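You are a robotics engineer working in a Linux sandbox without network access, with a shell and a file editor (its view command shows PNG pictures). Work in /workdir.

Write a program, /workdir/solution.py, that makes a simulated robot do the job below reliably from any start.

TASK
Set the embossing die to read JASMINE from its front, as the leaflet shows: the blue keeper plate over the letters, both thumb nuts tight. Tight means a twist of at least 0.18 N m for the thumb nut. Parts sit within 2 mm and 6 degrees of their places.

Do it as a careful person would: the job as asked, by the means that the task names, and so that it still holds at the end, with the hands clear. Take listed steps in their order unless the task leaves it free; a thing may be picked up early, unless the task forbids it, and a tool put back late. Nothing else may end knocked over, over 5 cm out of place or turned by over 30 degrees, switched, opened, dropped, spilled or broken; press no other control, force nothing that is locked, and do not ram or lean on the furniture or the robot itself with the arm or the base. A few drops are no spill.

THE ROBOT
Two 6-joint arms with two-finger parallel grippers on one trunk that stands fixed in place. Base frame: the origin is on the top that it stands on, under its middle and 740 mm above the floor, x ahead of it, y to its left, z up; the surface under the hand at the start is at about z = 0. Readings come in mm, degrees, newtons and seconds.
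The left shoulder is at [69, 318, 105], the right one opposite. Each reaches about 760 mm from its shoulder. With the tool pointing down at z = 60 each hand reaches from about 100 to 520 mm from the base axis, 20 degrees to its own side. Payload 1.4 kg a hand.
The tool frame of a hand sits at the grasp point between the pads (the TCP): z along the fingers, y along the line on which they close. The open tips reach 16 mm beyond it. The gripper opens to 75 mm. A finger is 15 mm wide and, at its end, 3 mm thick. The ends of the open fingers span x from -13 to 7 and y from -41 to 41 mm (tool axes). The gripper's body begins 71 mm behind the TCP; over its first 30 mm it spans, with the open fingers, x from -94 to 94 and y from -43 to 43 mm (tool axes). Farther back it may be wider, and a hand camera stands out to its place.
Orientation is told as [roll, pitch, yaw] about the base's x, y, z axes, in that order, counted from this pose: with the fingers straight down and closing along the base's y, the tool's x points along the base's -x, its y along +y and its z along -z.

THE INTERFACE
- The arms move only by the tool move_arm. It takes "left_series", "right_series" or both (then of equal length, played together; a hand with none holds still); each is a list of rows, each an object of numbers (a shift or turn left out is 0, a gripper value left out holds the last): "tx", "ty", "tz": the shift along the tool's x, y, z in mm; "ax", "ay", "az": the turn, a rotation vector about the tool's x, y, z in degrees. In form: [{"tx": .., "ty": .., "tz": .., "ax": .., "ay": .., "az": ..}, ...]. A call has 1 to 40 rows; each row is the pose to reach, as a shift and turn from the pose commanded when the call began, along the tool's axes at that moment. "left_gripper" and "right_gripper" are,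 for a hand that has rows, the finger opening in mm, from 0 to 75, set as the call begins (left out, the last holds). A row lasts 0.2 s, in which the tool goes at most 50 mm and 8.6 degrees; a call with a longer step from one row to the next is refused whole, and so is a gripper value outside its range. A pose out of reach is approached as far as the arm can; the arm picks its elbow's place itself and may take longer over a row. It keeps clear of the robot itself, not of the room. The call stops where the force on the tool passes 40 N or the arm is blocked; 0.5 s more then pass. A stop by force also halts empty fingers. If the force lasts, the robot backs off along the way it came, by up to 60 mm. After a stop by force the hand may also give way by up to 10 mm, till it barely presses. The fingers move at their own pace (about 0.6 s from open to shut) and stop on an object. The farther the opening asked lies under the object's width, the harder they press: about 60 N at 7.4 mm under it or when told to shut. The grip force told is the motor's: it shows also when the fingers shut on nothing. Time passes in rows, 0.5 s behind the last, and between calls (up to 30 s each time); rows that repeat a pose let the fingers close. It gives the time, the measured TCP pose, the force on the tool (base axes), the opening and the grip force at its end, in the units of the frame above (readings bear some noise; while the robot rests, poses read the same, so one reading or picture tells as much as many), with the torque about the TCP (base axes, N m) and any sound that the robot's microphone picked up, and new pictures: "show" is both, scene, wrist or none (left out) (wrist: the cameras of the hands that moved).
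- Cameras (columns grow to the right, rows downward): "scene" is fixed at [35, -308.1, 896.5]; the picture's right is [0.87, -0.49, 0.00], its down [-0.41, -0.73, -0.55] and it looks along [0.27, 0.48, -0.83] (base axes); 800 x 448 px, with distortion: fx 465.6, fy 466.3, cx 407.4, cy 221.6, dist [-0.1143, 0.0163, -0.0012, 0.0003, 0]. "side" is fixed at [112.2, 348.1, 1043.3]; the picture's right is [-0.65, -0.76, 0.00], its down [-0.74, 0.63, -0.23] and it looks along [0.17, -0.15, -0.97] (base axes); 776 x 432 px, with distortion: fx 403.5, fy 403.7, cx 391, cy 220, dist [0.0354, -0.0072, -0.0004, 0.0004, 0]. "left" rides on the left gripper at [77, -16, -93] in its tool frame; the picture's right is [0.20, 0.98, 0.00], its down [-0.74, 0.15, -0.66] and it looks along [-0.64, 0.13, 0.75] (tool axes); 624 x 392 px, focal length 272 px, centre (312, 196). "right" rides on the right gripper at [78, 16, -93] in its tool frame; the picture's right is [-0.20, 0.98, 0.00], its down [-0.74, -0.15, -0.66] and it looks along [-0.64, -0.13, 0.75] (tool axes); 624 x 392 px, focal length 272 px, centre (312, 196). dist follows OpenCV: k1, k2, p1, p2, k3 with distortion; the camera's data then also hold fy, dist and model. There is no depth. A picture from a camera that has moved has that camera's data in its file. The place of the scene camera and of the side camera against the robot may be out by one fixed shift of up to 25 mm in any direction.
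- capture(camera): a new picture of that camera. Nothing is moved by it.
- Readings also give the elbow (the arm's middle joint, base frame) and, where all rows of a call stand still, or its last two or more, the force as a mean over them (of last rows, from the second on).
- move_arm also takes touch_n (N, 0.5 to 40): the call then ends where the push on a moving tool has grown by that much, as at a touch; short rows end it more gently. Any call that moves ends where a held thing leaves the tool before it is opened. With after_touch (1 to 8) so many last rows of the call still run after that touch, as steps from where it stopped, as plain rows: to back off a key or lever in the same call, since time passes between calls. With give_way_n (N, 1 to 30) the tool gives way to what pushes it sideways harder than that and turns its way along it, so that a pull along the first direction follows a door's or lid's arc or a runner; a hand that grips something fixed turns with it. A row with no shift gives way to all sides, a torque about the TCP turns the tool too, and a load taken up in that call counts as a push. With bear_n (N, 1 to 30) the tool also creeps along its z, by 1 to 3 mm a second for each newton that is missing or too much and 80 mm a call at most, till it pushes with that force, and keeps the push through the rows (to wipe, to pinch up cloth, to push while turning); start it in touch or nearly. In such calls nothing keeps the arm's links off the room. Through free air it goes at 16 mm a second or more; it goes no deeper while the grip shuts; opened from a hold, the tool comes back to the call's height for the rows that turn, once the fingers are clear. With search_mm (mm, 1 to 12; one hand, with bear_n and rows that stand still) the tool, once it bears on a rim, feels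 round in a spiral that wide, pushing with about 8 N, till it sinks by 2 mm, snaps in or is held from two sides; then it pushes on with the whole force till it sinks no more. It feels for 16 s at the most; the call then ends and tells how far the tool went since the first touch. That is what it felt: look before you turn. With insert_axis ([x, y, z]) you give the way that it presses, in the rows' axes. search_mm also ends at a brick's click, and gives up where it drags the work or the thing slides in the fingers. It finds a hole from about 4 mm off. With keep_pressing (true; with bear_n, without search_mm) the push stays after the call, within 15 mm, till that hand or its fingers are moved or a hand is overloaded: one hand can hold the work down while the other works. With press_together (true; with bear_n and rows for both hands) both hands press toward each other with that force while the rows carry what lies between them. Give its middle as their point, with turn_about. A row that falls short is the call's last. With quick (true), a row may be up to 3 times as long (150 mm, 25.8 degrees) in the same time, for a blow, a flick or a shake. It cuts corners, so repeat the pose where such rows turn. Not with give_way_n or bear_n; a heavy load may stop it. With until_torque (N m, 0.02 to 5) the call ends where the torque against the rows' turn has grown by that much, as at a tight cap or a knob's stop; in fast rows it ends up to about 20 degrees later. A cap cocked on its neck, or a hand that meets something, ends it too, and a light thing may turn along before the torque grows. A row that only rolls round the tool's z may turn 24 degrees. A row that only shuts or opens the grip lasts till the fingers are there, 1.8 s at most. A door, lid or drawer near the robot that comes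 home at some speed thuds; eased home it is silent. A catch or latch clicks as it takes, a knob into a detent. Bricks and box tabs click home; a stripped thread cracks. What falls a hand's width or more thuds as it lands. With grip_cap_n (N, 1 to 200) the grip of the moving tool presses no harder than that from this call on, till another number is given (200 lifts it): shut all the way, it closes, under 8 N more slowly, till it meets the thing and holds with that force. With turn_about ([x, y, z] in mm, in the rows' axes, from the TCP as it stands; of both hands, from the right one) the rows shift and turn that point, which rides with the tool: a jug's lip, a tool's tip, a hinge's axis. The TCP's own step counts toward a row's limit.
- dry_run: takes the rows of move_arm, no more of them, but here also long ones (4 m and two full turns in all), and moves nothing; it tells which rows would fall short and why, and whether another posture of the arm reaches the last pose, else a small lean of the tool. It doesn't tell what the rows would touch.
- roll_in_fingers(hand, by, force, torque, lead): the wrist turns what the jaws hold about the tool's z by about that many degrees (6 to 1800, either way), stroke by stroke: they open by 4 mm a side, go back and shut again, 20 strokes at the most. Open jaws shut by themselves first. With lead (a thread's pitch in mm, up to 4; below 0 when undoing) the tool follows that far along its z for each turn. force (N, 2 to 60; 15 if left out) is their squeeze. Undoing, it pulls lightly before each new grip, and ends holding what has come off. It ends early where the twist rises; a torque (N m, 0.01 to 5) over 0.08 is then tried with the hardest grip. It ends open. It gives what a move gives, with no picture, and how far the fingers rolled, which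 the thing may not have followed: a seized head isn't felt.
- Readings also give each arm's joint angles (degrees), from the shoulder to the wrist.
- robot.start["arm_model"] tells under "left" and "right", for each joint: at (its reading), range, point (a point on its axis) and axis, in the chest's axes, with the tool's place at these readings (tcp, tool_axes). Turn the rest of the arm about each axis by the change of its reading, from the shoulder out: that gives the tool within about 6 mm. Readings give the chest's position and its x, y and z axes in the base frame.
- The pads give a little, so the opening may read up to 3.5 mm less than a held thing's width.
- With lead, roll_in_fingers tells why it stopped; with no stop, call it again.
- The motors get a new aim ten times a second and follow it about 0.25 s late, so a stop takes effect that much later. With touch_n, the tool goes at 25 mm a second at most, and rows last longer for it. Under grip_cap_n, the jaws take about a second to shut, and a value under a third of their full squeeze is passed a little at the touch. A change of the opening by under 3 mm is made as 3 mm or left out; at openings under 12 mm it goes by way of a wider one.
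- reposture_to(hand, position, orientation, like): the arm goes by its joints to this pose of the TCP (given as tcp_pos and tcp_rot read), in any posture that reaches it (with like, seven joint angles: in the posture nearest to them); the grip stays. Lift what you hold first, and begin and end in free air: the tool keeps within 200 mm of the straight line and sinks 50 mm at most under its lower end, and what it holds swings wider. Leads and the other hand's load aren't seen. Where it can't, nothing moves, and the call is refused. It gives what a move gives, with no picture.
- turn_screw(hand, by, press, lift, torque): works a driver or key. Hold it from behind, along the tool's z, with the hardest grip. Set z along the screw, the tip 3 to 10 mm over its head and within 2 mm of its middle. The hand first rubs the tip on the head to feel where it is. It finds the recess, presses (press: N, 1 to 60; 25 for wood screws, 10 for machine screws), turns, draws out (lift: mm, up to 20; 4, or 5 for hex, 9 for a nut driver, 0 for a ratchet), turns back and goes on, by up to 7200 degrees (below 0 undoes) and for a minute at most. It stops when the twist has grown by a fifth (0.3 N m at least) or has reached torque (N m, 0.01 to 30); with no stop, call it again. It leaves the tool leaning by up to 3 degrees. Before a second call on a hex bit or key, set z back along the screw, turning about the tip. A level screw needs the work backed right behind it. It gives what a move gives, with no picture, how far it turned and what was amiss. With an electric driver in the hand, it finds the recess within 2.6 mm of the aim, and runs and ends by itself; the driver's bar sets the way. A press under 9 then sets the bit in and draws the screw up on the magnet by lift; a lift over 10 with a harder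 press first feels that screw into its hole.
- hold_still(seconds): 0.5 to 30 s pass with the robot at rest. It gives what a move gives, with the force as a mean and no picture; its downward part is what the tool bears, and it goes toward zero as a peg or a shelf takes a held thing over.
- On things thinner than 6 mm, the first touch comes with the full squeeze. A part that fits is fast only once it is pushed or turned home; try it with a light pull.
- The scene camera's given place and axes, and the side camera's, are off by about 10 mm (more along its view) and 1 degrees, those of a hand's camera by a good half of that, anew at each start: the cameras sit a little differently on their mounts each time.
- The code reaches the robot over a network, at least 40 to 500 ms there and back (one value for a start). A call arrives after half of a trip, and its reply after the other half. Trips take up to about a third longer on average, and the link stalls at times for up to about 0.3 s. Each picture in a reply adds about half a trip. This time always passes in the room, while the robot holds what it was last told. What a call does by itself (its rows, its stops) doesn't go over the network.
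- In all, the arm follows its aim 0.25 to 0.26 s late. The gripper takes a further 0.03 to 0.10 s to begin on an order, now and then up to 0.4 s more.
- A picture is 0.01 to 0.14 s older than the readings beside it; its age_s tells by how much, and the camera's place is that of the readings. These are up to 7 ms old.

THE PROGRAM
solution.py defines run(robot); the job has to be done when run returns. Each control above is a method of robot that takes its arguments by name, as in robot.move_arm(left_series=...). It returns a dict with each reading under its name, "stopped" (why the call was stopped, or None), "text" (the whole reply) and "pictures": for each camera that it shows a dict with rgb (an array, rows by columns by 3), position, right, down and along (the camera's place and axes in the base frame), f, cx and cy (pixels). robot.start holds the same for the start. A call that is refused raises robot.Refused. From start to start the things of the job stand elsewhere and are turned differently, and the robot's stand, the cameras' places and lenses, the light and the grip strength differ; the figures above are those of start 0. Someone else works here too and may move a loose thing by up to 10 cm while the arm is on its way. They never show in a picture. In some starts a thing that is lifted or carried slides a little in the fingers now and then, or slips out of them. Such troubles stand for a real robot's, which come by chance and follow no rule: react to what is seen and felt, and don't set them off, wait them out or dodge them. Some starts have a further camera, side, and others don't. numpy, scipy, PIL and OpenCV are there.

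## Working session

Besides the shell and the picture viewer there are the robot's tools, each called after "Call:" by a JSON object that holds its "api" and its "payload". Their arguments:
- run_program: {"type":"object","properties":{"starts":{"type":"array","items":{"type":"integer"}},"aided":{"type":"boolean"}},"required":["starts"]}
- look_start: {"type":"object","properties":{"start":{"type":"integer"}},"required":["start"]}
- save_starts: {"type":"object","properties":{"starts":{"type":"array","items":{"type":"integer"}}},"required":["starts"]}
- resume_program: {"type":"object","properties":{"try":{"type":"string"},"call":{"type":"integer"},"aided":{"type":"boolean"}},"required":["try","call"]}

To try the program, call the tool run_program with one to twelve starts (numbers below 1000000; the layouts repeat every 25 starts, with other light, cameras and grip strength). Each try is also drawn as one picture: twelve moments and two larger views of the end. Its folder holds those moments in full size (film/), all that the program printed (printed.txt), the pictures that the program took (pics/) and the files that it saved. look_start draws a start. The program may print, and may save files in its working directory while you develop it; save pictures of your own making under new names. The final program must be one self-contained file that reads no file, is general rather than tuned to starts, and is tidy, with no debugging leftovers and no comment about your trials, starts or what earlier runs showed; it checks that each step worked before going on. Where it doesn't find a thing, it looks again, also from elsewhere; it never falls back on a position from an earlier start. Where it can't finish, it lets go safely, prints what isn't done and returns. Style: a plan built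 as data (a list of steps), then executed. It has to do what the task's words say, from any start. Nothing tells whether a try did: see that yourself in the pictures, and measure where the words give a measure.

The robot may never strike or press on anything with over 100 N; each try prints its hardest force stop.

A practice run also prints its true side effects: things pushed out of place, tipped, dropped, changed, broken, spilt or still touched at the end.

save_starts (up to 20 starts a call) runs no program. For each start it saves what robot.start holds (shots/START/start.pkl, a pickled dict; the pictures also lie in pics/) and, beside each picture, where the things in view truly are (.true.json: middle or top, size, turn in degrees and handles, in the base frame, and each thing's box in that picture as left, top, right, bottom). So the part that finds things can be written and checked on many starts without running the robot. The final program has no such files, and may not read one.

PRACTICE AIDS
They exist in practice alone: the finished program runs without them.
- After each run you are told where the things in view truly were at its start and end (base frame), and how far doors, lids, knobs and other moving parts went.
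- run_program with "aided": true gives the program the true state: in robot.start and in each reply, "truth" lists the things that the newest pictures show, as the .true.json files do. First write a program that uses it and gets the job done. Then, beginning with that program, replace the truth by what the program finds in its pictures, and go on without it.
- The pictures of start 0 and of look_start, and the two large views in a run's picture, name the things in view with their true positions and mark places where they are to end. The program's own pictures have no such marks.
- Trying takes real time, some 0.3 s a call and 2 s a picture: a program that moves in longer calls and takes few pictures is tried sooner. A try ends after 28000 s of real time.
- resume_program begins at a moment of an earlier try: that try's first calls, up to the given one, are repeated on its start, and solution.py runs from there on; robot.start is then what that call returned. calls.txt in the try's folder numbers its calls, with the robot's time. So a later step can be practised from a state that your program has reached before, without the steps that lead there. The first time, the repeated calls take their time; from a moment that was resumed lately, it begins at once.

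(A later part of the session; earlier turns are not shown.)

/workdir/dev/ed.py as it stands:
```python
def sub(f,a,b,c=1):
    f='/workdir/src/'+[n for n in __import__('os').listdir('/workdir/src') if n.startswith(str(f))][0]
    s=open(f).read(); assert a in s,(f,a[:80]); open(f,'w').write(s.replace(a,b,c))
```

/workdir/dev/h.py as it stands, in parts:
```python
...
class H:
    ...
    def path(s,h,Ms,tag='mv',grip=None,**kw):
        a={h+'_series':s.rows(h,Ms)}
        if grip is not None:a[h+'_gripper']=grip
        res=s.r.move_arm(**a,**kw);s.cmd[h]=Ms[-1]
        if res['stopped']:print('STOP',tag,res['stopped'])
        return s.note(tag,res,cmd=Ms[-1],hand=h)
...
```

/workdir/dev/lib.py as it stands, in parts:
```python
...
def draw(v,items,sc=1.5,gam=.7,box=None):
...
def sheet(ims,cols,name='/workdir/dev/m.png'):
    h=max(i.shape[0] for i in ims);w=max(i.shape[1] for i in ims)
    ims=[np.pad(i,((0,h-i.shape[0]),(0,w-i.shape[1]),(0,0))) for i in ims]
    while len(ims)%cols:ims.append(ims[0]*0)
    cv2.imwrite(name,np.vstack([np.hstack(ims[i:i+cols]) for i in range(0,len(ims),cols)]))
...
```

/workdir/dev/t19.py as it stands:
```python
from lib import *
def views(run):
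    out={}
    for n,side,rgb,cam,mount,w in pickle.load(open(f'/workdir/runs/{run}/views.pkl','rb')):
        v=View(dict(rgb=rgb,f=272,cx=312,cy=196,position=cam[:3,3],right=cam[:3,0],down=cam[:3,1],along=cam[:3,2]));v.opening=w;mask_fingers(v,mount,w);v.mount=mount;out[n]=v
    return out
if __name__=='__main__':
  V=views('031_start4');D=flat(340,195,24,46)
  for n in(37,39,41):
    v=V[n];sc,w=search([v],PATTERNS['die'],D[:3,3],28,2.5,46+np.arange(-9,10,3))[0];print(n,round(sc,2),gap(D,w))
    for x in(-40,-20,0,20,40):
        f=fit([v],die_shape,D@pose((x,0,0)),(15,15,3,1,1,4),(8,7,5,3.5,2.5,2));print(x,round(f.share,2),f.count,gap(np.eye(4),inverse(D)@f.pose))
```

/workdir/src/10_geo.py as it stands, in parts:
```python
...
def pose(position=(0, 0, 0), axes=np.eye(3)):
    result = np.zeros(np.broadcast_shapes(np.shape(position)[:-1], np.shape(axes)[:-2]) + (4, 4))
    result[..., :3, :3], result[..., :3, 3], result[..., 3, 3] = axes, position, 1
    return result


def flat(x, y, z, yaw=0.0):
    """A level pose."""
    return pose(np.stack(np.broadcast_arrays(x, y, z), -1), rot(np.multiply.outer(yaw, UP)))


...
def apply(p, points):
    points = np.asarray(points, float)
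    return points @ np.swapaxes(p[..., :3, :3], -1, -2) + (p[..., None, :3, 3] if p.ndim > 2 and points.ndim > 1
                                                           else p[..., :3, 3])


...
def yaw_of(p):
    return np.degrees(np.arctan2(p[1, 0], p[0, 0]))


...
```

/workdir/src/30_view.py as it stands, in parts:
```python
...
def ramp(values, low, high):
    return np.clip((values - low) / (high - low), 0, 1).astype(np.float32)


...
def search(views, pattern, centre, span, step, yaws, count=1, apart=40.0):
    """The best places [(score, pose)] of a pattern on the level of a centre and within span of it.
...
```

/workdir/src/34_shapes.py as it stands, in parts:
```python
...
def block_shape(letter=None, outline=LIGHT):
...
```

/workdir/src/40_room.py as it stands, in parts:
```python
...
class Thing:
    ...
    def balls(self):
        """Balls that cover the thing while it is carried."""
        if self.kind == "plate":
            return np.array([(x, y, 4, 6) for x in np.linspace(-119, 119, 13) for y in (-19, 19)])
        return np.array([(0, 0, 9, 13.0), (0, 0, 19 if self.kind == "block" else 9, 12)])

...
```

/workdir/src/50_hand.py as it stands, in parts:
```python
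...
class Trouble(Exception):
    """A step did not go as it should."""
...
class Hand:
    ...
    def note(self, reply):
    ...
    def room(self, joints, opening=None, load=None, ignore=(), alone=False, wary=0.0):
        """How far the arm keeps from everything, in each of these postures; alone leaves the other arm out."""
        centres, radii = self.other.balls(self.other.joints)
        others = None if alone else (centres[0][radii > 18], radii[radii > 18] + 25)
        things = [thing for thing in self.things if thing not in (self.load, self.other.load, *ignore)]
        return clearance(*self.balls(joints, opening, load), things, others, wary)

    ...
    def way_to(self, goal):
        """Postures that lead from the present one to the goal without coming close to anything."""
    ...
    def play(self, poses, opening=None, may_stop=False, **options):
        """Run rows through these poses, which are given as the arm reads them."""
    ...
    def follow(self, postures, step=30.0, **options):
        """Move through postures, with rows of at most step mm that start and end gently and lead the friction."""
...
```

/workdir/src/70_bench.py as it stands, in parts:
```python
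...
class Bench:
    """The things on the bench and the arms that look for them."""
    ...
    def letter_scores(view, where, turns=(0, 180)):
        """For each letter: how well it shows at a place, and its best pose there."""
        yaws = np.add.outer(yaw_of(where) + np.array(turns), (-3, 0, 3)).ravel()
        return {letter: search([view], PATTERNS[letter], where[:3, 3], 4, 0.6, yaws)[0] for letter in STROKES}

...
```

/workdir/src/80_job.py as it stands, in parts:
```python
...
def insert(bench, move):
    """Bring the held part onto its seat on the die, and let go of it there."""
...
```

```bash
cd /workdir
python3 - <<'E'
import sys;sys.path.insert(0,'dev')
from ed import sub
sub(50,'''        if opening is not None:
            self.opening = options[f"{self.side}_gripper"] = float(opening)
        ends''','''        self.anchor()
        if opening is not None:
            options[f"{self.side}_gripper"] = float(opening)
        ends''')
sub(50,'''            if reply["stopped"] or "bear_n" in options:
                self.command, self.anchored, self.goal = self.reading, False, self.tool
                if reply["stopped"] and not may_stop:
                    raise Trouble(f"the {self.side} arm was stopped: {reply['stopped']}")
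                return reply["stopped"]
        return None

    def anchor(self):
        """In free air: command the pose that is read, so that the command is known again."""
        if not self.anchored:
            angles = Rotation.from_matrix(self.reading[:3, :3] @ TOOL_DOWN).as_euler("xyz", degrees=True)
            self.command = self.reading
            self.note(self.robot.reposture_to(hand=self.side, position=self.reading[:3, 3].tolist(),
                                              orientation=angles.tolist(), like=self.reply[f"{self.side}_joint angles"]))
            self.anchored = True
''','''            if reply["stopped"] or "out of reach" in reply["text"]:
                self.anchored = False
            if reply["stopped"]:
                if not may_stop:
                    raise Trouble(f"the {self.side} arm was stopped: {reply['stopped']}")
                return reply["stopped"]
        return None

    def anchor(self):
        """After a call that fell short: command the pose that is read, so that the command is known again."""
        if not self.anchored:
            angles = Rotation.from_matrix(self.reading[:3, :3] @ TOOL_DOWN).as_euler("xyz", degrees=True)
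            self.command = self.reading
            with contextlib.suppress(self.robot.Refused):
                self.note(self.robot.reposture_to(hand=self.side, position=self.reading[:3, 3].tolist(),
                                                  orientation=angles.tolist(), like=self.reply[f"{self.side}_joint angles"]))
                self.anchored = True
''')
sub(50,'''self.errors, self.command, self.anchored, self.opening = ERROR_MEAN, None, False, 75.0''','''self.errors, self.command, self.anchored = ERROR_MEAN, None, False''')
sub(50,'''        self.anchor()
        self.goal, self.parked = tool, False
        self.follow(self.way_to(goal), 25.0 if self.load else 40.0, **options)
''','''        self.goal, self.parked = tool, False
        self.follow(self.way_to(goal), 25.0 if self.load else 40.0, **options)
        if not self.anchored or np.abs(self.joints - goal).max() > 2.5:
            self.anchored = False
            self.follow(np.array([self.joints, goal]), 10.0)
''')
sub(50,'''        self.play([self.command] * 2, opening, **options)

    def look(self):
        self.play([self.command], show="wrist")
''','''        self.anchor()
        self.play([self.command] * 2, opening, **options)

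    def look(self):
        self.anchor()
        self.play([self.command], show="wrist")
''')
sub(80,"    hand.anchor()\n    return bool","    return bool")
sub(80,"        hand.anchor()\n        if stopped or","        if stopped or")
# planning while holding
sub(50,'''    def balls(self, joints, opening=None, load=None):
        thing, hold = load or (self.load, self.hold)
        extra = [np.c_[apply(hold, thing.balls()[:, :3]), thing.balls()[:, 3]]] if thing else []
''','''    def balls(self, joints, opening=None, loaded=True):
        load = self.load if loaded else None
        extra = [np.c_[apply(self.hold, load.balls()[:, :3]), load.balls()[:, 3]]] if load else []
''')
sub(50,'''    def room(self, joints, opening=None, load=None, ignore=(), alone=False, wary=0.0):
        """How far the arm keeps from everything, in each of these postures; alone leaves the other arm out."""''','''    def room(self, joints, opening=None, ignore=(), alone=False, wary=0.0):
        """How far the arm keeps from everything, in each of these postures; alone leaves out the other arm and the load."""''')
sub(50,'self.balls(joints, opening, load), things','self.balls(joints, opening, not alone), things')
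# shadow and glare
sub(30,'''        self.soft = cv2.GaussianBlur(self.rgb, (0, 0), 0.7)
''','''        self.soft = cv2.GaussianBlur(np.dstack([self.rgb, 100 * ramp(self.rgb[..., 0], 232, 255)]), (0, 0), 0.7)
''')
sub(30,'''        plain = (1 - table) *''','''        yellow = ramp(red - blue, 0.06, 0.2) * ramp(light, -1.8, -1.3)
        brightest = cv2.dilate(np.where(yellow > 0.5, np.minimum(light, -0.1), -2).astype(np.float32), np.ones((9, 9)))
        glare = self.soft[..., 3] / 100 * ramp(light, 0.05, 0.15)
        plain = (1 - table) *''')
sub(30,'''"brass": ramp(-blue, 0.3, 0.6) * (1 - ramp(red + 0.45 * blue, 0.1, 0.25)) * ramp(red, 0.0, 0.1),''','''"brass": np.maximum(glare, ramp(-blue, 0.3, 0.6) * ramp(-red - 0.45 * blue, -0.25, -0.1) * ramp(red, 0, 0.1)),''')
sub(30,'''"ink": ramp(red - blue, 0.06, 0.2) * ramp(light, -1.0, -0.3),
                "light": light}''','''"ink": yellow * ramp(light - brightest, -0.7, -0.2)}''')
sub(30,'''    """A picture with its camera, and maps that tell how much each pixel looks like each material."""''','''    """A picture with its camera, and maps that tell how much each pixel looks like each material.
    Its softened copy has glare as a fourth colour."""''')
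sub(32,'''CUES = np.array([[0.3, 0.45, 0.25], [-0.6, 1.7, -1.1], [-1.0, 0.0, 1.0], [0.75, 0.15, -0.9], [0.3, 0.45, 0.25]])''','''CUES = np.array([[0.3, 0.45, 0.25, 0], [-0.6, 1.7, -1.1, 0], [-1, 0, 1, 0], [0.75, 0.15, -0.9, 0.8], [0.3, 0.45, 0.25, 0]])''')
sub(32,'colours.mean((1, 2))[:, None]','colours[..., :3].mean((1, 2))[:, None]')
sub(36,'view.soft.mean(2)','view.soft[..., :3].mean(2)')
E
grep -n '"light"' src/*.py; cat > dev/t25.py <<'E'
from t19 import *
ims=[]
V=views('033_start0');W=views('033_start3')
for v,L,P in ((V[109],'M',flat(355,524,4,-72)),(V[179],'N',flat(284,550,4,-72)),(V[58],'J',flat(350,366,4,-72)),(W[128],'E',flat(240,24,4,24)),(W[146],'E',flat(239,29,4,24)),(W[164],'E',flat(240,29,4,24))):
    sc,w=search([v],PATTERNS[L],P[:3,3],20,.7,yaw_of(P)+np.arange(-9,10,3))[0]
    s=Bench.letter_scores(v,w,(0,90,180,270));f=fit([v],block_shape(L),w,(15,15,3,1,1,4),(6,5,3.5,2.5,2))
    print(L,round(sc,2),gap(P,w),sorted([(round(a[0],2),k) for k,a in s.items()])[::-1][:3],gap(P,f.pose),round(f.share,2),f.count)
    ims.append(np.vstack([draw(v,[(block_shape(L),f.pose)],2.5,.6,(260,80,360,200)),cv2.resize(np.dstack([v.map('ink')[80:200,260:360]*255]*3),None,fx=2.5,fy=2.5).astype(np.uint8)]))
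sheet(ims,6)
v=W[76];sc,w=search([v],PATTERNS['nut'],(480,-190,0),130,1.5,[0])[0];f=fit([v],nut_shape,w,(15,15,3,1,1,.1),(14,10,8,7,5,3.5,2.5,2));print(sc,w[:3,3],f.pose[:3,3],f.share,f.count)
E
rm -f dev/m.png; cd dev; python3 t25.py
```

```text
M 0.93 [-2.1 -1.4  0.   0.   0.   0. ] [(0.94, 'M'), (0.66, 'J'), (0.65, 'N')] [-1.54 -2.52 -1.62  0.47  0.6   0.7 ] 0.82 112
N 0.84 [ 0.   0.7  0.   0.   0.  -3. ] [(0.84, 'N'), (0.7, 'M'), (0.57, 'T')] [-0.72  0.51  0.55  0.32  0.6   0.52] 0.69 93
J 0.91 [-0.7  2.1  0.   0.   0.   3. ] [(0.91, 'J'), (0.66, 'O'), (0.6, 'T')] [-0.16  0.26 -2.17  0.01  0.21  0.55] 0.83 92
E 0.79 [11.2 12.6  0.   0.   0.   3. ] [(0.79, 'E'), (0.68, 'L'), (0.57, 'N')] [ 3.68 10.05  3.75  0.31 -0.37 -0.6 ] 0.66 70
E 0.81 [11.2  7.7  0.   0.   0.  -9. ] [(0.81, 'E'), (0.62, 'L'), (0.58, 'I')] [ 2.67  4.47  3.45  0.05 -0.04 -0.38] 0.8 85
E 0.83 [ 9.1  7.   0.   0.   0.  -0. ] [(0.82, 'E'), (0.7, 'L'), (0.59, 'I')] [ 0.77  4.03  3.44 -0.01  0.27 -0.53] 0.7 74
0.9658925533294678 [ 471.  -182.5    0. ] [ 470.44 -182.43   -4.11] 0.9324324324324325 69
```

View /workdir/dev/m.png

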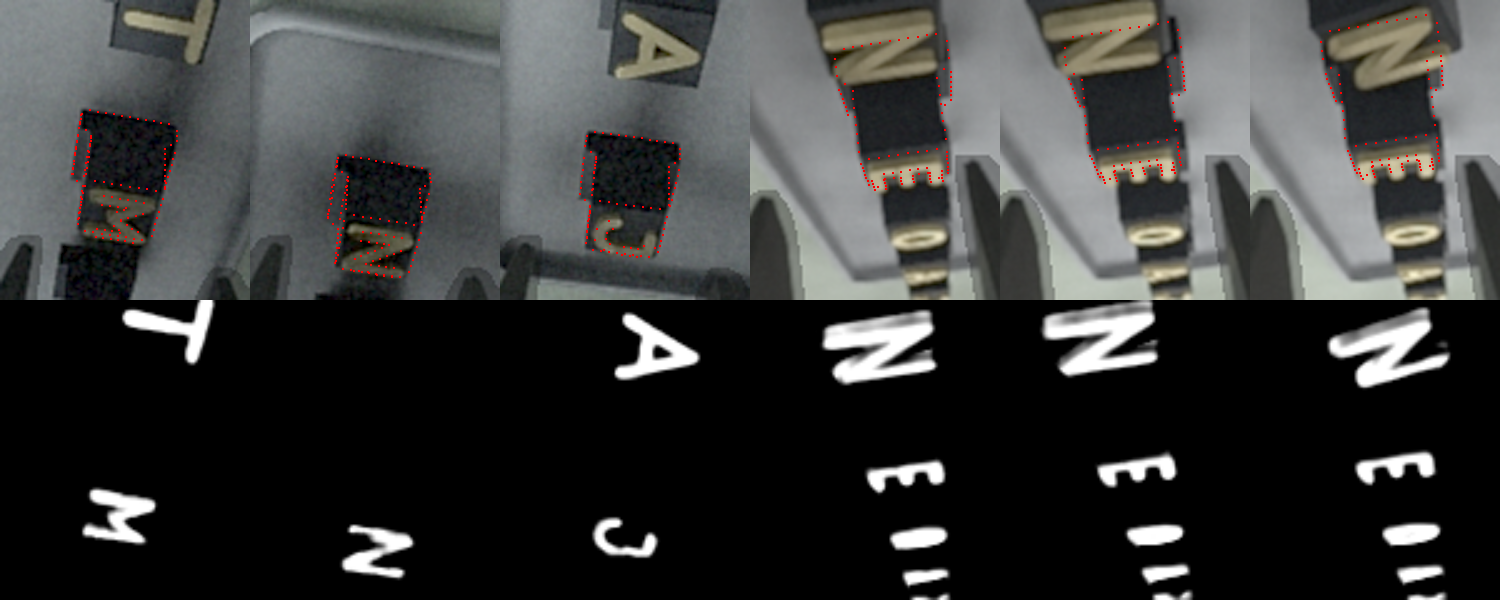

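```bash
cd /workdir; ls; wc -l src/*
```

```text
dev
pics
runs
shots
solution.py
src
start0
   90 src/10_geo.py
   44 src/20_arm.py
  119 src/30_view.py
  132 src/32_edges.py
  139 src/34_shapes.py
   33 src/35_patterns.py
   53 src/36_fingers.py
  108 src/40_room.py
  311 src/50_hand.py
  102 src/60_grasp.py
  318 src/70_bench.py
  345 src/80_job.py
  117 src/90_plan.py
 1911 total
```

```bash
cd /workdir; cat src/10_geo* src/20_arm* src/30_view*; cat dev/harness.py
```

```text
import contextlib
import itertools

import cv2
import numpy as np
from scipy.optimize import least_squares, linear_sum_assignment
from scipy.sparse.csgraph import dijkstra
from scipy.spatial.transform import Rotation

# ---------------------------------------------------------------- poses (mm, degrees, 4 x 4 matrices, also in stacks)

UP = np.array([0.0, 0.0, 1.0])
TOOL_DOWN = np.diag([-1.0, 1.0, -1.0])


def rot(vector):
    vector = np.radians(np.asarray(vector, float))
    angle = np.linalg.norm(vector, axis=-1)[..., None, None] + 1e-12
    cross = np.zeros(vector.shape + (3,))
    cross[..., [2, 0, 1], [1, 2, 0]], cross[..., [1, 2, 0], [2, 0, 1]] = vector, -vector
    return np.eye(3) + np.sin(angle) / angle * cross + (1 - np.cos(angle)) / angle ** 2 * cross @ cross


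def rot_vector(matrix):
    matrix = matrix[..., :3, :3]
    return np.degrees(Rotation.from_matrix(matrix.reshape(-1, 3, 3)).as_rotvec()).reshape(matrix.shape[:-1])


def pose(position=(0, 0, 0), axes=np.eye(3)):
    result = np.zeros(np.broadcast_shapes(np.shape(position)[:-1], np.shape(axes)[:-2]) + (4, 4))
    result[..., :3, :3], result[..., :3, 3], result[..., 3, 3] = axes, position, 1
    return result


def flat(x, y, z, yaw=0.0):
    """A level pose."""
    return pose(np.stack(np.broadcast_arrays(x, y, z), -1), rot(np.multiply.outer(yaw, UP)))


def inverse(p):
    return np.linalg.inv(p)


def apply(p, points):
    points = np.asarray(points, float)
    return points @ np.swapaxes(p[..., :3, :3], -1, -2) + (p[..., None, :3, 3] if p.ndim > 2 and points.ndim > 1
                                                           else p[..., :3, 3])


def shifted(p, shift):
    """The pose moved along the base's axes."""
    return pose(p[..., :3, 3] + np.asarray(shift, float), p[..., :3, :3])


def nudge(step):
    """The small pose for six numbers: a shift and a rotation vector."""
    return pose(step[..., :3], rot(step[..., 3:6]))


def gap(a, b):
    """Shift and turn, along the base's axes, that lead from pose a to pose b."""
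    turn = rot_vector(b[..., :3, :3] @ np.swapaxes(a[..., :3, :3], -1, -2))
    return np.concatenate([b[..., :3, 3] - a[..., :3, 3], turn], -1)


def moved(p, step):
    """The pose after a shift and a turn about its own origin, both along the base's axes."""
    return pose(p[..., :3, 3] + step[..., :3], rot(step[..., 3:6]) @ p[..., :3, :3])


def yaw_of(p):
    return np.degrees(np.arctan2(p[1, 0], p[0, 0]))


def lean_of(p):
    return np.degrees(np.arccos(np.clip(p[2, 2], -1, 1)))


def wrap(angle, period=360.0):
    return (angle + period / 2) % period - period / 2


def norm(vector):
    return float(np.linalg.norm(vector))


def grid(xs, ys, z):
    return np.array([(x, y, z) for x in xs for y in ys], float)


# ---------------------------------------------------------------- the arms' geometry

SIDES = {"left": 1, "right": -1}
JOINT_LIMITS = np.array([[-148, 173], [-88, 118], [2, 175], [-88, 88], [2, 178], [-118, 118]], float)
JOINT_ZEROS = np.array([0, 0, 90, 0, 90, 0.0])
FLANGE = pose((131, 0, -44), np.array([[0, 0, 1], [0, 1, 0], [-1, 0, 0]]))


def joint_layout(side):
    """Where each joint sits on the link before it, and its axis."""
    s = SIDES[side]
    return (np.array([(60, 300 * s, 105), (20, 0, 0), (0, 0, 264), (245, 0, 60), (74, 0, 0), (35.3, 0, 0)]),
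            np.array([(0, 0, -s), (0, 1, 0), (0, 1, 0), (0, 1, 0), (0, 0, s), (-s, 0, 0)], float))


def link_poses(side, joints):
    """The poses of the six links and of the tool."""
    places, axes = joint_layout(side)
    steps = pose(places, rot(axes * (joints - JOINT_ZEROS)[..., None]))
    links = list(itertools.accumulate(np.moveaxis(steps, -3, 0), np.matmul))
    return links + [links[-1] @ FLANGE]


def solve_joints(side, tool):
    """The joint angles, elbow up, for a pose of the tool; NaN where it is out of reach."""
    s, x, z = SIDES[side], tool[..., :3, 0], tool[..., :3, 2]
    wrist = tool[..., :3, 3] - 166.3 * z - 44 * x - joint_layout(side)[0][0]
    swing = np.arctan2(wrist[..., 1], wrist[..., 0])
    outward = np.stack([np.cos(swing), np.sin(swing), 0 * swing], -1)
    yaw = np.arcsin(np.clip((z * np.cross(UP, outward)).sum(-1), -1, 1))
    pitch = np.arctan2(-z[..., 2], (z * outward).sum(-1))
    out = np.hypot(wrist[..., 0], wrist[..., 1]) - 20 - 74 * np.cos(pitch)
    up = wrist[..., 2] + 74 * np.sin(pitch)
    upper, fore = 264.0, np.hypot(245, 60)
    cosine = (out ** 2 + up ** 2 - upper ** 2 - fore ** 2) / (2 * upper * fore)
    bend = np.arccos(np.where(np.abs(cosine) <= 1, cosine, np.nan))
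    shoulder = np.arctan2(out, up) - np.arctan2(fore * np.sin(bend), upper + fore * np.cos(bend))
    elbow = bend + np.arctan2(60, 245)
    back = np.sin(pitch)[..., None] * outward + np.cos(pitch)[..., None] * UP
    roll = np.arctan2((x * np.cross(back, z)).sum(-1), -(x * back).sum(-1))
    return np.degrees(np.stack([-s * swing, shoulder, elbow, pitch - shoulder - elbow + np.pi / 2,
                                np.pi / 2 + s * yaw, -s * roll], -1))


# ---------------------------------------------------------------- pictures

def ramp(values, low, high):
    return np.clip((values - low) / (high - low), 0, 1).astype(np.float32)


class View:
    """A picture with its camera, and maps that tell how much each pixel looks like each material.
    Its softened copy has glare as a fourth colour."""

    def __init__(self, picture, camera=None):
        self.rgb = np.asarray(picture["rgb"], np.float32)
        self.focal = np.array([picture["f"], picture.get("fy", picture["f"])], float)
        self.centre = np.array([picture["cx"], picture["cy"]], float) - 0.5
        self.dist = np.resize(np.r_[np.ravel(picture.get("dist", [])), np.zeros(5)], 5)
        told = pose(picture["position"], np.array([picture[k] for k in ("right", "down", "along")]).T)
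        self.camera = told if camera is None else camera
        self.clear = np.ones(self.rgb.shape[:2], np.float32)
        self.soft = cv2.GaussianBlur(np.dstack([self.rgb, 100 * ramp(self.rgb[..., 0], 232, 255)]), (0, 0), 0.7)
        self.maps = {}

    def pixels(self, points):
        """Pixels of points that are given in the camera's own axes."""
        depth = np.maximum(points[..., 2], 1e-3)
        x, y = points[..., 0] / depth, points[..., 1] / depth
        if self.dist.any():
            k1, k2, p1, p2, k3 = self.dist
            r = np.minimum(x * x + y * y, 2.0)
            gain = 1 + r * (k1 + r * (k2 + r * k3))
            x, y = x * gain + 2 * p1 * x * y + p2 * (r + 2 * x * x), y * gain + p1 * (r + 2 * y * y) + 2 * p2 * x * y
        return np.clip(np.stack([x, y], -1) * self.focal + self.centre, -1e4, 1e4)

    def project(self, points):
        return self.pixels(apply(inverse(self.camera), points))

    def on_level(self, pixel, z):
        """Where the ray of a hand camera's pixel meets the level z."""
        ray = self.camera[:3, :3] @ np.r_[(np.asarray(pixel) - self.centre) / self.focal, 1.0]
        return self.camera[:3, 3] + ray * (z - self.camera[2, 3]) / min(ray[2], -1e-3)

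    @staticmethod
    def sample(image, pixels):
        pixels = np.asarray(pixels, np.float32)
        table = pixels if pixels.ndim == 3 else pixels.reshape(1, -1, 2)
        values = cv2.remap(image, table, None, cv2.INTER_LINEAR)
        return values if pixels.ndim == 3 else values[0]

    def looks(self, material, points):
        return self.sample(self.map(material), self.project(points))

    def map(self, material):
        if not self.maps:
            self.sort_colours()
        return self.clear if material == "clear" else self.maps[material]

    def sort_colours(self):
        """Colours count against that of the green top, which cancels the camera's cast."""
        log = cv2.GaussianBlur(np.log(self.soft + 10), (0, 0), 0.6)
        red, blue, light = log[..., 0] - log[..., 1], log[..., 2] - log[..., 1], log[..., 1]
        green = -(red + blue) / 2
        lit = (light > np.percentile(light, 35)) & (np.abs(red - blue) < 0.25) & (green < 0.2)
        top = lit & (green > np.percentile(green[lit], 90) - 0.035)
        red, blue, light = red - np.median(red[top]), blue - np.median(blue[top]), light - np.median(light[top])
        table = 1 - ramp(np.hypot(red, blue), 0.045, 0.11)
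        yellow = ramp(red - blue, 0.06, 0.2) * ramp(light, -1.8, -1.3)
        brightest = cv2.dilate(np.where(yellow > 0.5, np.minimum(light, -0.1), -2).astype(np.float32), np.ones((9, 9)))
        glare = self.soft[..., 3] / 100 * ramp(light, 0.05, 0.15)
        plain = (1 - table) * (1 - ramp(np.hypot(red - 0.09, blue - 0.12), 0.14, 0.25))
        maps = {"table": table,
                "grey": plain * ramp(blue - red, -0.04, 0.0) * ramp(light, -1.25, -0.85),
                "paper": plain * ramp(red - blue, -0.03, 0.02) * ramp(light, -0.6, -0.25) - 0.35,
                "blue": ramp(blue - red, 0.35, 0.7),
                "brass": np.maximum(glare, ramp(-blue, 0.3, 0.6) * ramp(-red - 0.45 * blue, -0.25, -0.1) * ramp(red, 0, 0.1)),
                "red": ramp(red + np.minimum(blue, 0), 0.2, 0.45),
                "dark": 1 - ramp(light, -1.15, -0.6),
                "ink": yellow * ramp(light - brightest, -0.7, -0.2)}
        self.maps = {name: (values * self.clear).astype(np.float32) for name, values in maps.items()}


def search(views, pattern, centre, span, step, yaws, count=1, apart=40.0):
    """The best places [(score, pose)] of a pattern on the level of a centre and within span of it.
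    A pattern is a list of (material, weight, points at one height)."""
    reach = int(max(np.linalg.norm(points[:, :2], axis=1).max() for _, _, points in pattern) / step) + 2
    half = np.ceil(np.broadcast_to(span, 2) / step).astype(int)
    xs, ys = (centre[k] + step * np.arange(-half[k] - reach, half[k] + reach + 1) for k in (0, 1))
    cells = np.stack(np.meshgrid(xs, ys, centre[2:], indexing="ij"), -1)[:, :, 0]
    layers = [sum(view.looks(material, cells + points[0, 2] * UP) for view in views) for material, _, points in pattern]
    best = np.full(tuple(2 * half + 1), -np.inf)
    best_yaw = np.zeros_like(best)
    for yaw in yaws:
        score = 0
        for layer, (_, weight, points) in zip(layers, pattern):
            kernel = np.zeros((2 * reach + 1,) * 2, np.float32)
            at = np.rint(points @ rot((0, 0, yaw)).T / step).astype(int) + reach
            np.add.at(kernel, (at[:, 0], at[:, 1]), weight / len(points))
            score = score + cv2.matchTemplate(layer, kernel, cv2.TM_CCORR)
        best_yaw[score > best] = yaw
        best = np.maximum(best, score)
    xs, ys = xs[reach:-reach], ys[reach:-reach]
    found = []
    for _ in range(count):
        i, j = np.unravel_index(np.argmax(best), best.shape)
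        found.append((float(best[i, j]), flat(xs[i], ys[j], centre[2], best_yaw[i, j])))
        best[np.hypot(xs[:, None] - xs[i], ys[None] - ys[j]) < apart] = -np.inf
    return found


def patch(half_x, half_y, z, hole=(0, 0), step=3.0):
    """Points that fill a level rectangle, but for one in its middle."""
    points = grid(*(np.linspace(-h, h, int(2 * h / step) + 1) if h else [0] for h in (half_x, half_y)), z)
    return points[(np.abs(points[:, 0]) >= hole[0]) | (np.abs(points[:, 1]) >= hole[1])]


def ring(inner, outer, z):
    points = patch(outer, outer, z, step=1.5)
    radius = np.linalg.norm(points[:, :2], axis=1)
    return points[(radius >= inner) & (radius <= outer)]


# dev harness: logs, overlays, checkpoints at each step, resume
from dbg import *
import lib,traceback
CFG=dict(stop=None,resume=None)
def wrap_fn(owner,name,after=None,before=None):
    f=getattr(owner,name)
    def g(*a,**k):
        st=before(*a,**k) if before else None
        r=f(*a,**k)
        if after:after(r,st,*a,**k)
        return r
    setattr(owner,name,g)
LAST=[None]
def _bf(r,st,view,shape,*a,**k):LAST[0]=(r,shape)
wrap_fn(lib,'best_fit',_bf)
def tname(th):return {'block':f'letter {(th.letter or "").lower()} block','plate':'keeper plate','tray':'letter tray'}.get(th.kind)
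def tru(th):
    if th.kind=='nut':return [(t['centre'],t['yaw'],t['tilt']) for t in TRUTH.get('nuts',[])]
    t=TRUTH.get(tname(th));return t and (t['centre'],t['yaw'],t['tilt'])
def _sp(r,st,b,h,v,th,near,span,turn=None):
    f=LAST[0];say('spot',h.side[0],th,span,'NONE' if r is None else gap(st,r),f and f'{f[0].share:.2f} {f[0].count}',th.pose[:3,3].round(),round(yaw_of(th.pose)),tru(th) or '')
    overlay('spot_'+th.kind,v,[(f[1],f[0].pose)] if f else [],1.5)
def _sp0(b,h,v,th,*a):LAST[0]=None;return th.pose
wrap_fn(lib.Bench,'spot',_sp,_sp0)
FIT=[]
wrap_fn(lib,'fit',lambda r,st,*a,**k:FIT.append(r) or FIT.__delitem__(slice(0,-8)))
def _sd(r,st,b,h,v):
    say('die',h.side[0],'NONE' if r is None else gap(st,r),f'{FIT[-1].share:.2f} {FIT[-1].count}');overlay('die',v,[(die_shape,FIT[-1].pose)]+([(h.load.shape(True),h.tool@h.hold)] if h.load else []),1.5)
wrap_fn(lib.Bench,'see_die',_sd,lambda b,h,v:b.die.pose)
def _sh(v,st,h):
    say('held',gap(st,h.hold),' '.join(f'{f.share:.1f}/{f.count}' for f in FIT[-7:]),tru(h.load) or '');overlay('held',v,[(h.load.shape(True),h.tool@h.hold)],*((1.5,) if h.load.kind=='plate' else (3,(200,100,440,300))))
wrap_fn(lib,'see_held',_sh,lambda h:h.hold)
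wrap_fn(lib,'take',None,lambda b,th,m:say('move',th,m.hand.side,f'cost {m.cost:.1f} tilt {180-lean_of(m.grasp):.0f}','final' if m.final else f'spot {m.goal[:3,3]} {yaw_of(m.goal):.0f} rim {by_rim(m.grasp)}'))
def _sa(r,st,b,h,th,where):
    say('again','NONE' if r is None else gap(where,r),f'{FIT[-1].share:.2f} {FIT[-1].count}');overlay('again',LOOK[0],[(th.shape(),FIT[-1].pose)],1.5)
LOOK=[None]
wrap_fn(lib.Hand,'look',lambda v,st,h:LOOK.__setitem__(0,v))
wrap_fn(lib.Bench,'see_again',_sa)
wrap_fn(lib,'feel_down',lambda r,st,h,T,rad:say('feel',rad,gap(T,h.tool),h.force))
wrap_fn(lib,'work_in',lambda r,st,h,T,k:say('work_in',r,gap(T,h.tool)),lambda h,T,k:say('aimed',gap(T,h.tool)))
wrap_fn(lib,'nut_height',lambda r,st,b,h,n:say('nut height',r[1],f'{LAST[0][0].share:.2f}',tru(n)))
wrap_fn(lib,'stroke_poses',lambda r,*a:say('strokes',r[0].side,5*len(r[1]),round(180-lean_of(r[1][0]))))
wrap_fn(lib,'find_mount',lambda r,st,v,t:say('mount',round(r[1],2),gap(t,r[0])))
wrap_fn(lib.Bench,'find_front',lambda r,st,b:say('front',r,b.faces))
wrap_fn(lib.Bench,'find_leaflet',lambda r,st,b,m:say('leaflet',[(t.pose[:2,3],round(yaw_of(t.pose))) for t in b.all('leaflet')],tt('leaflet')))
wrap_fn(lib.Bench,'read_tray',lambda r,st,b:say('tray',[(t.letter,*t.pose[:2,3].round().astype(int).tolist(),round(yaw_of(t.pose)),t.margin) for t in b.all('block')]))
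def _pl(r,st,h,poses,opening=None,may_stop=False,**o):
    if 'until_torque' in o or (opening in(0,lib.STROKE_GRIP)) or (len(poses)==1 and 'show' not in o):say('play',len(poses),opening,r,'w',h.width,h.reply[h.side+'_grip_force'],h.torque,h.force,extra(h.reply)[:120] if r else '')
wrap_fn(lib.Hand,'play',_pl)
VIEWS=[]
wrap_fn(lib.Hand,'look',lambda v,st,h:VIEWS.append((NOW[0],h.side,v.rgb.astype(np.uint8),v.camera,h.mount,h.width)) if CFG.get('views') else None)
class Stop(BaseException):pass
def _pf(b,step):
    say('=====',step[0]);checkpoint((b,step[0]),step[0].split()[0]+step[0].split()[-1])
    if CFG['stop'] and CFG['stop'] in step[0]:raise Stop
wrap_fn(lib,'perform',None,_pf)
lib.print=lambda *a:(say(*a),'done' in a[0][:4] or print(*a))
def run(robot):
    try:
        if CFG['resume']:
            b,name=restore(robot,CFG['resume']);plan=lib.SURVEY+(lib.assembly(b) if not name.startswith('find') else [])
            if name.startswith('set'):plan=[p for p in plan if not(p[0].startswith('set') and p[2].seat is not None)];k=3
            else:k=[p[0] for p in plan].index(name)
            B=lib.Bench;lib.Bench=lambda r:b;lib.SURVEY=plan[k:]
            if not name.startswith('find'):lib.assembly=lambda b:[]
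        lib.run(Spy(robot))
    except Stop:pass
    except Exception:
        say(traceback.format_exc());print(traceback.format_exc()[-700:])
    finally:
        save()
        if VIEWS:pickle.dump(VIEWS,open('views.pkl','wb'))
```

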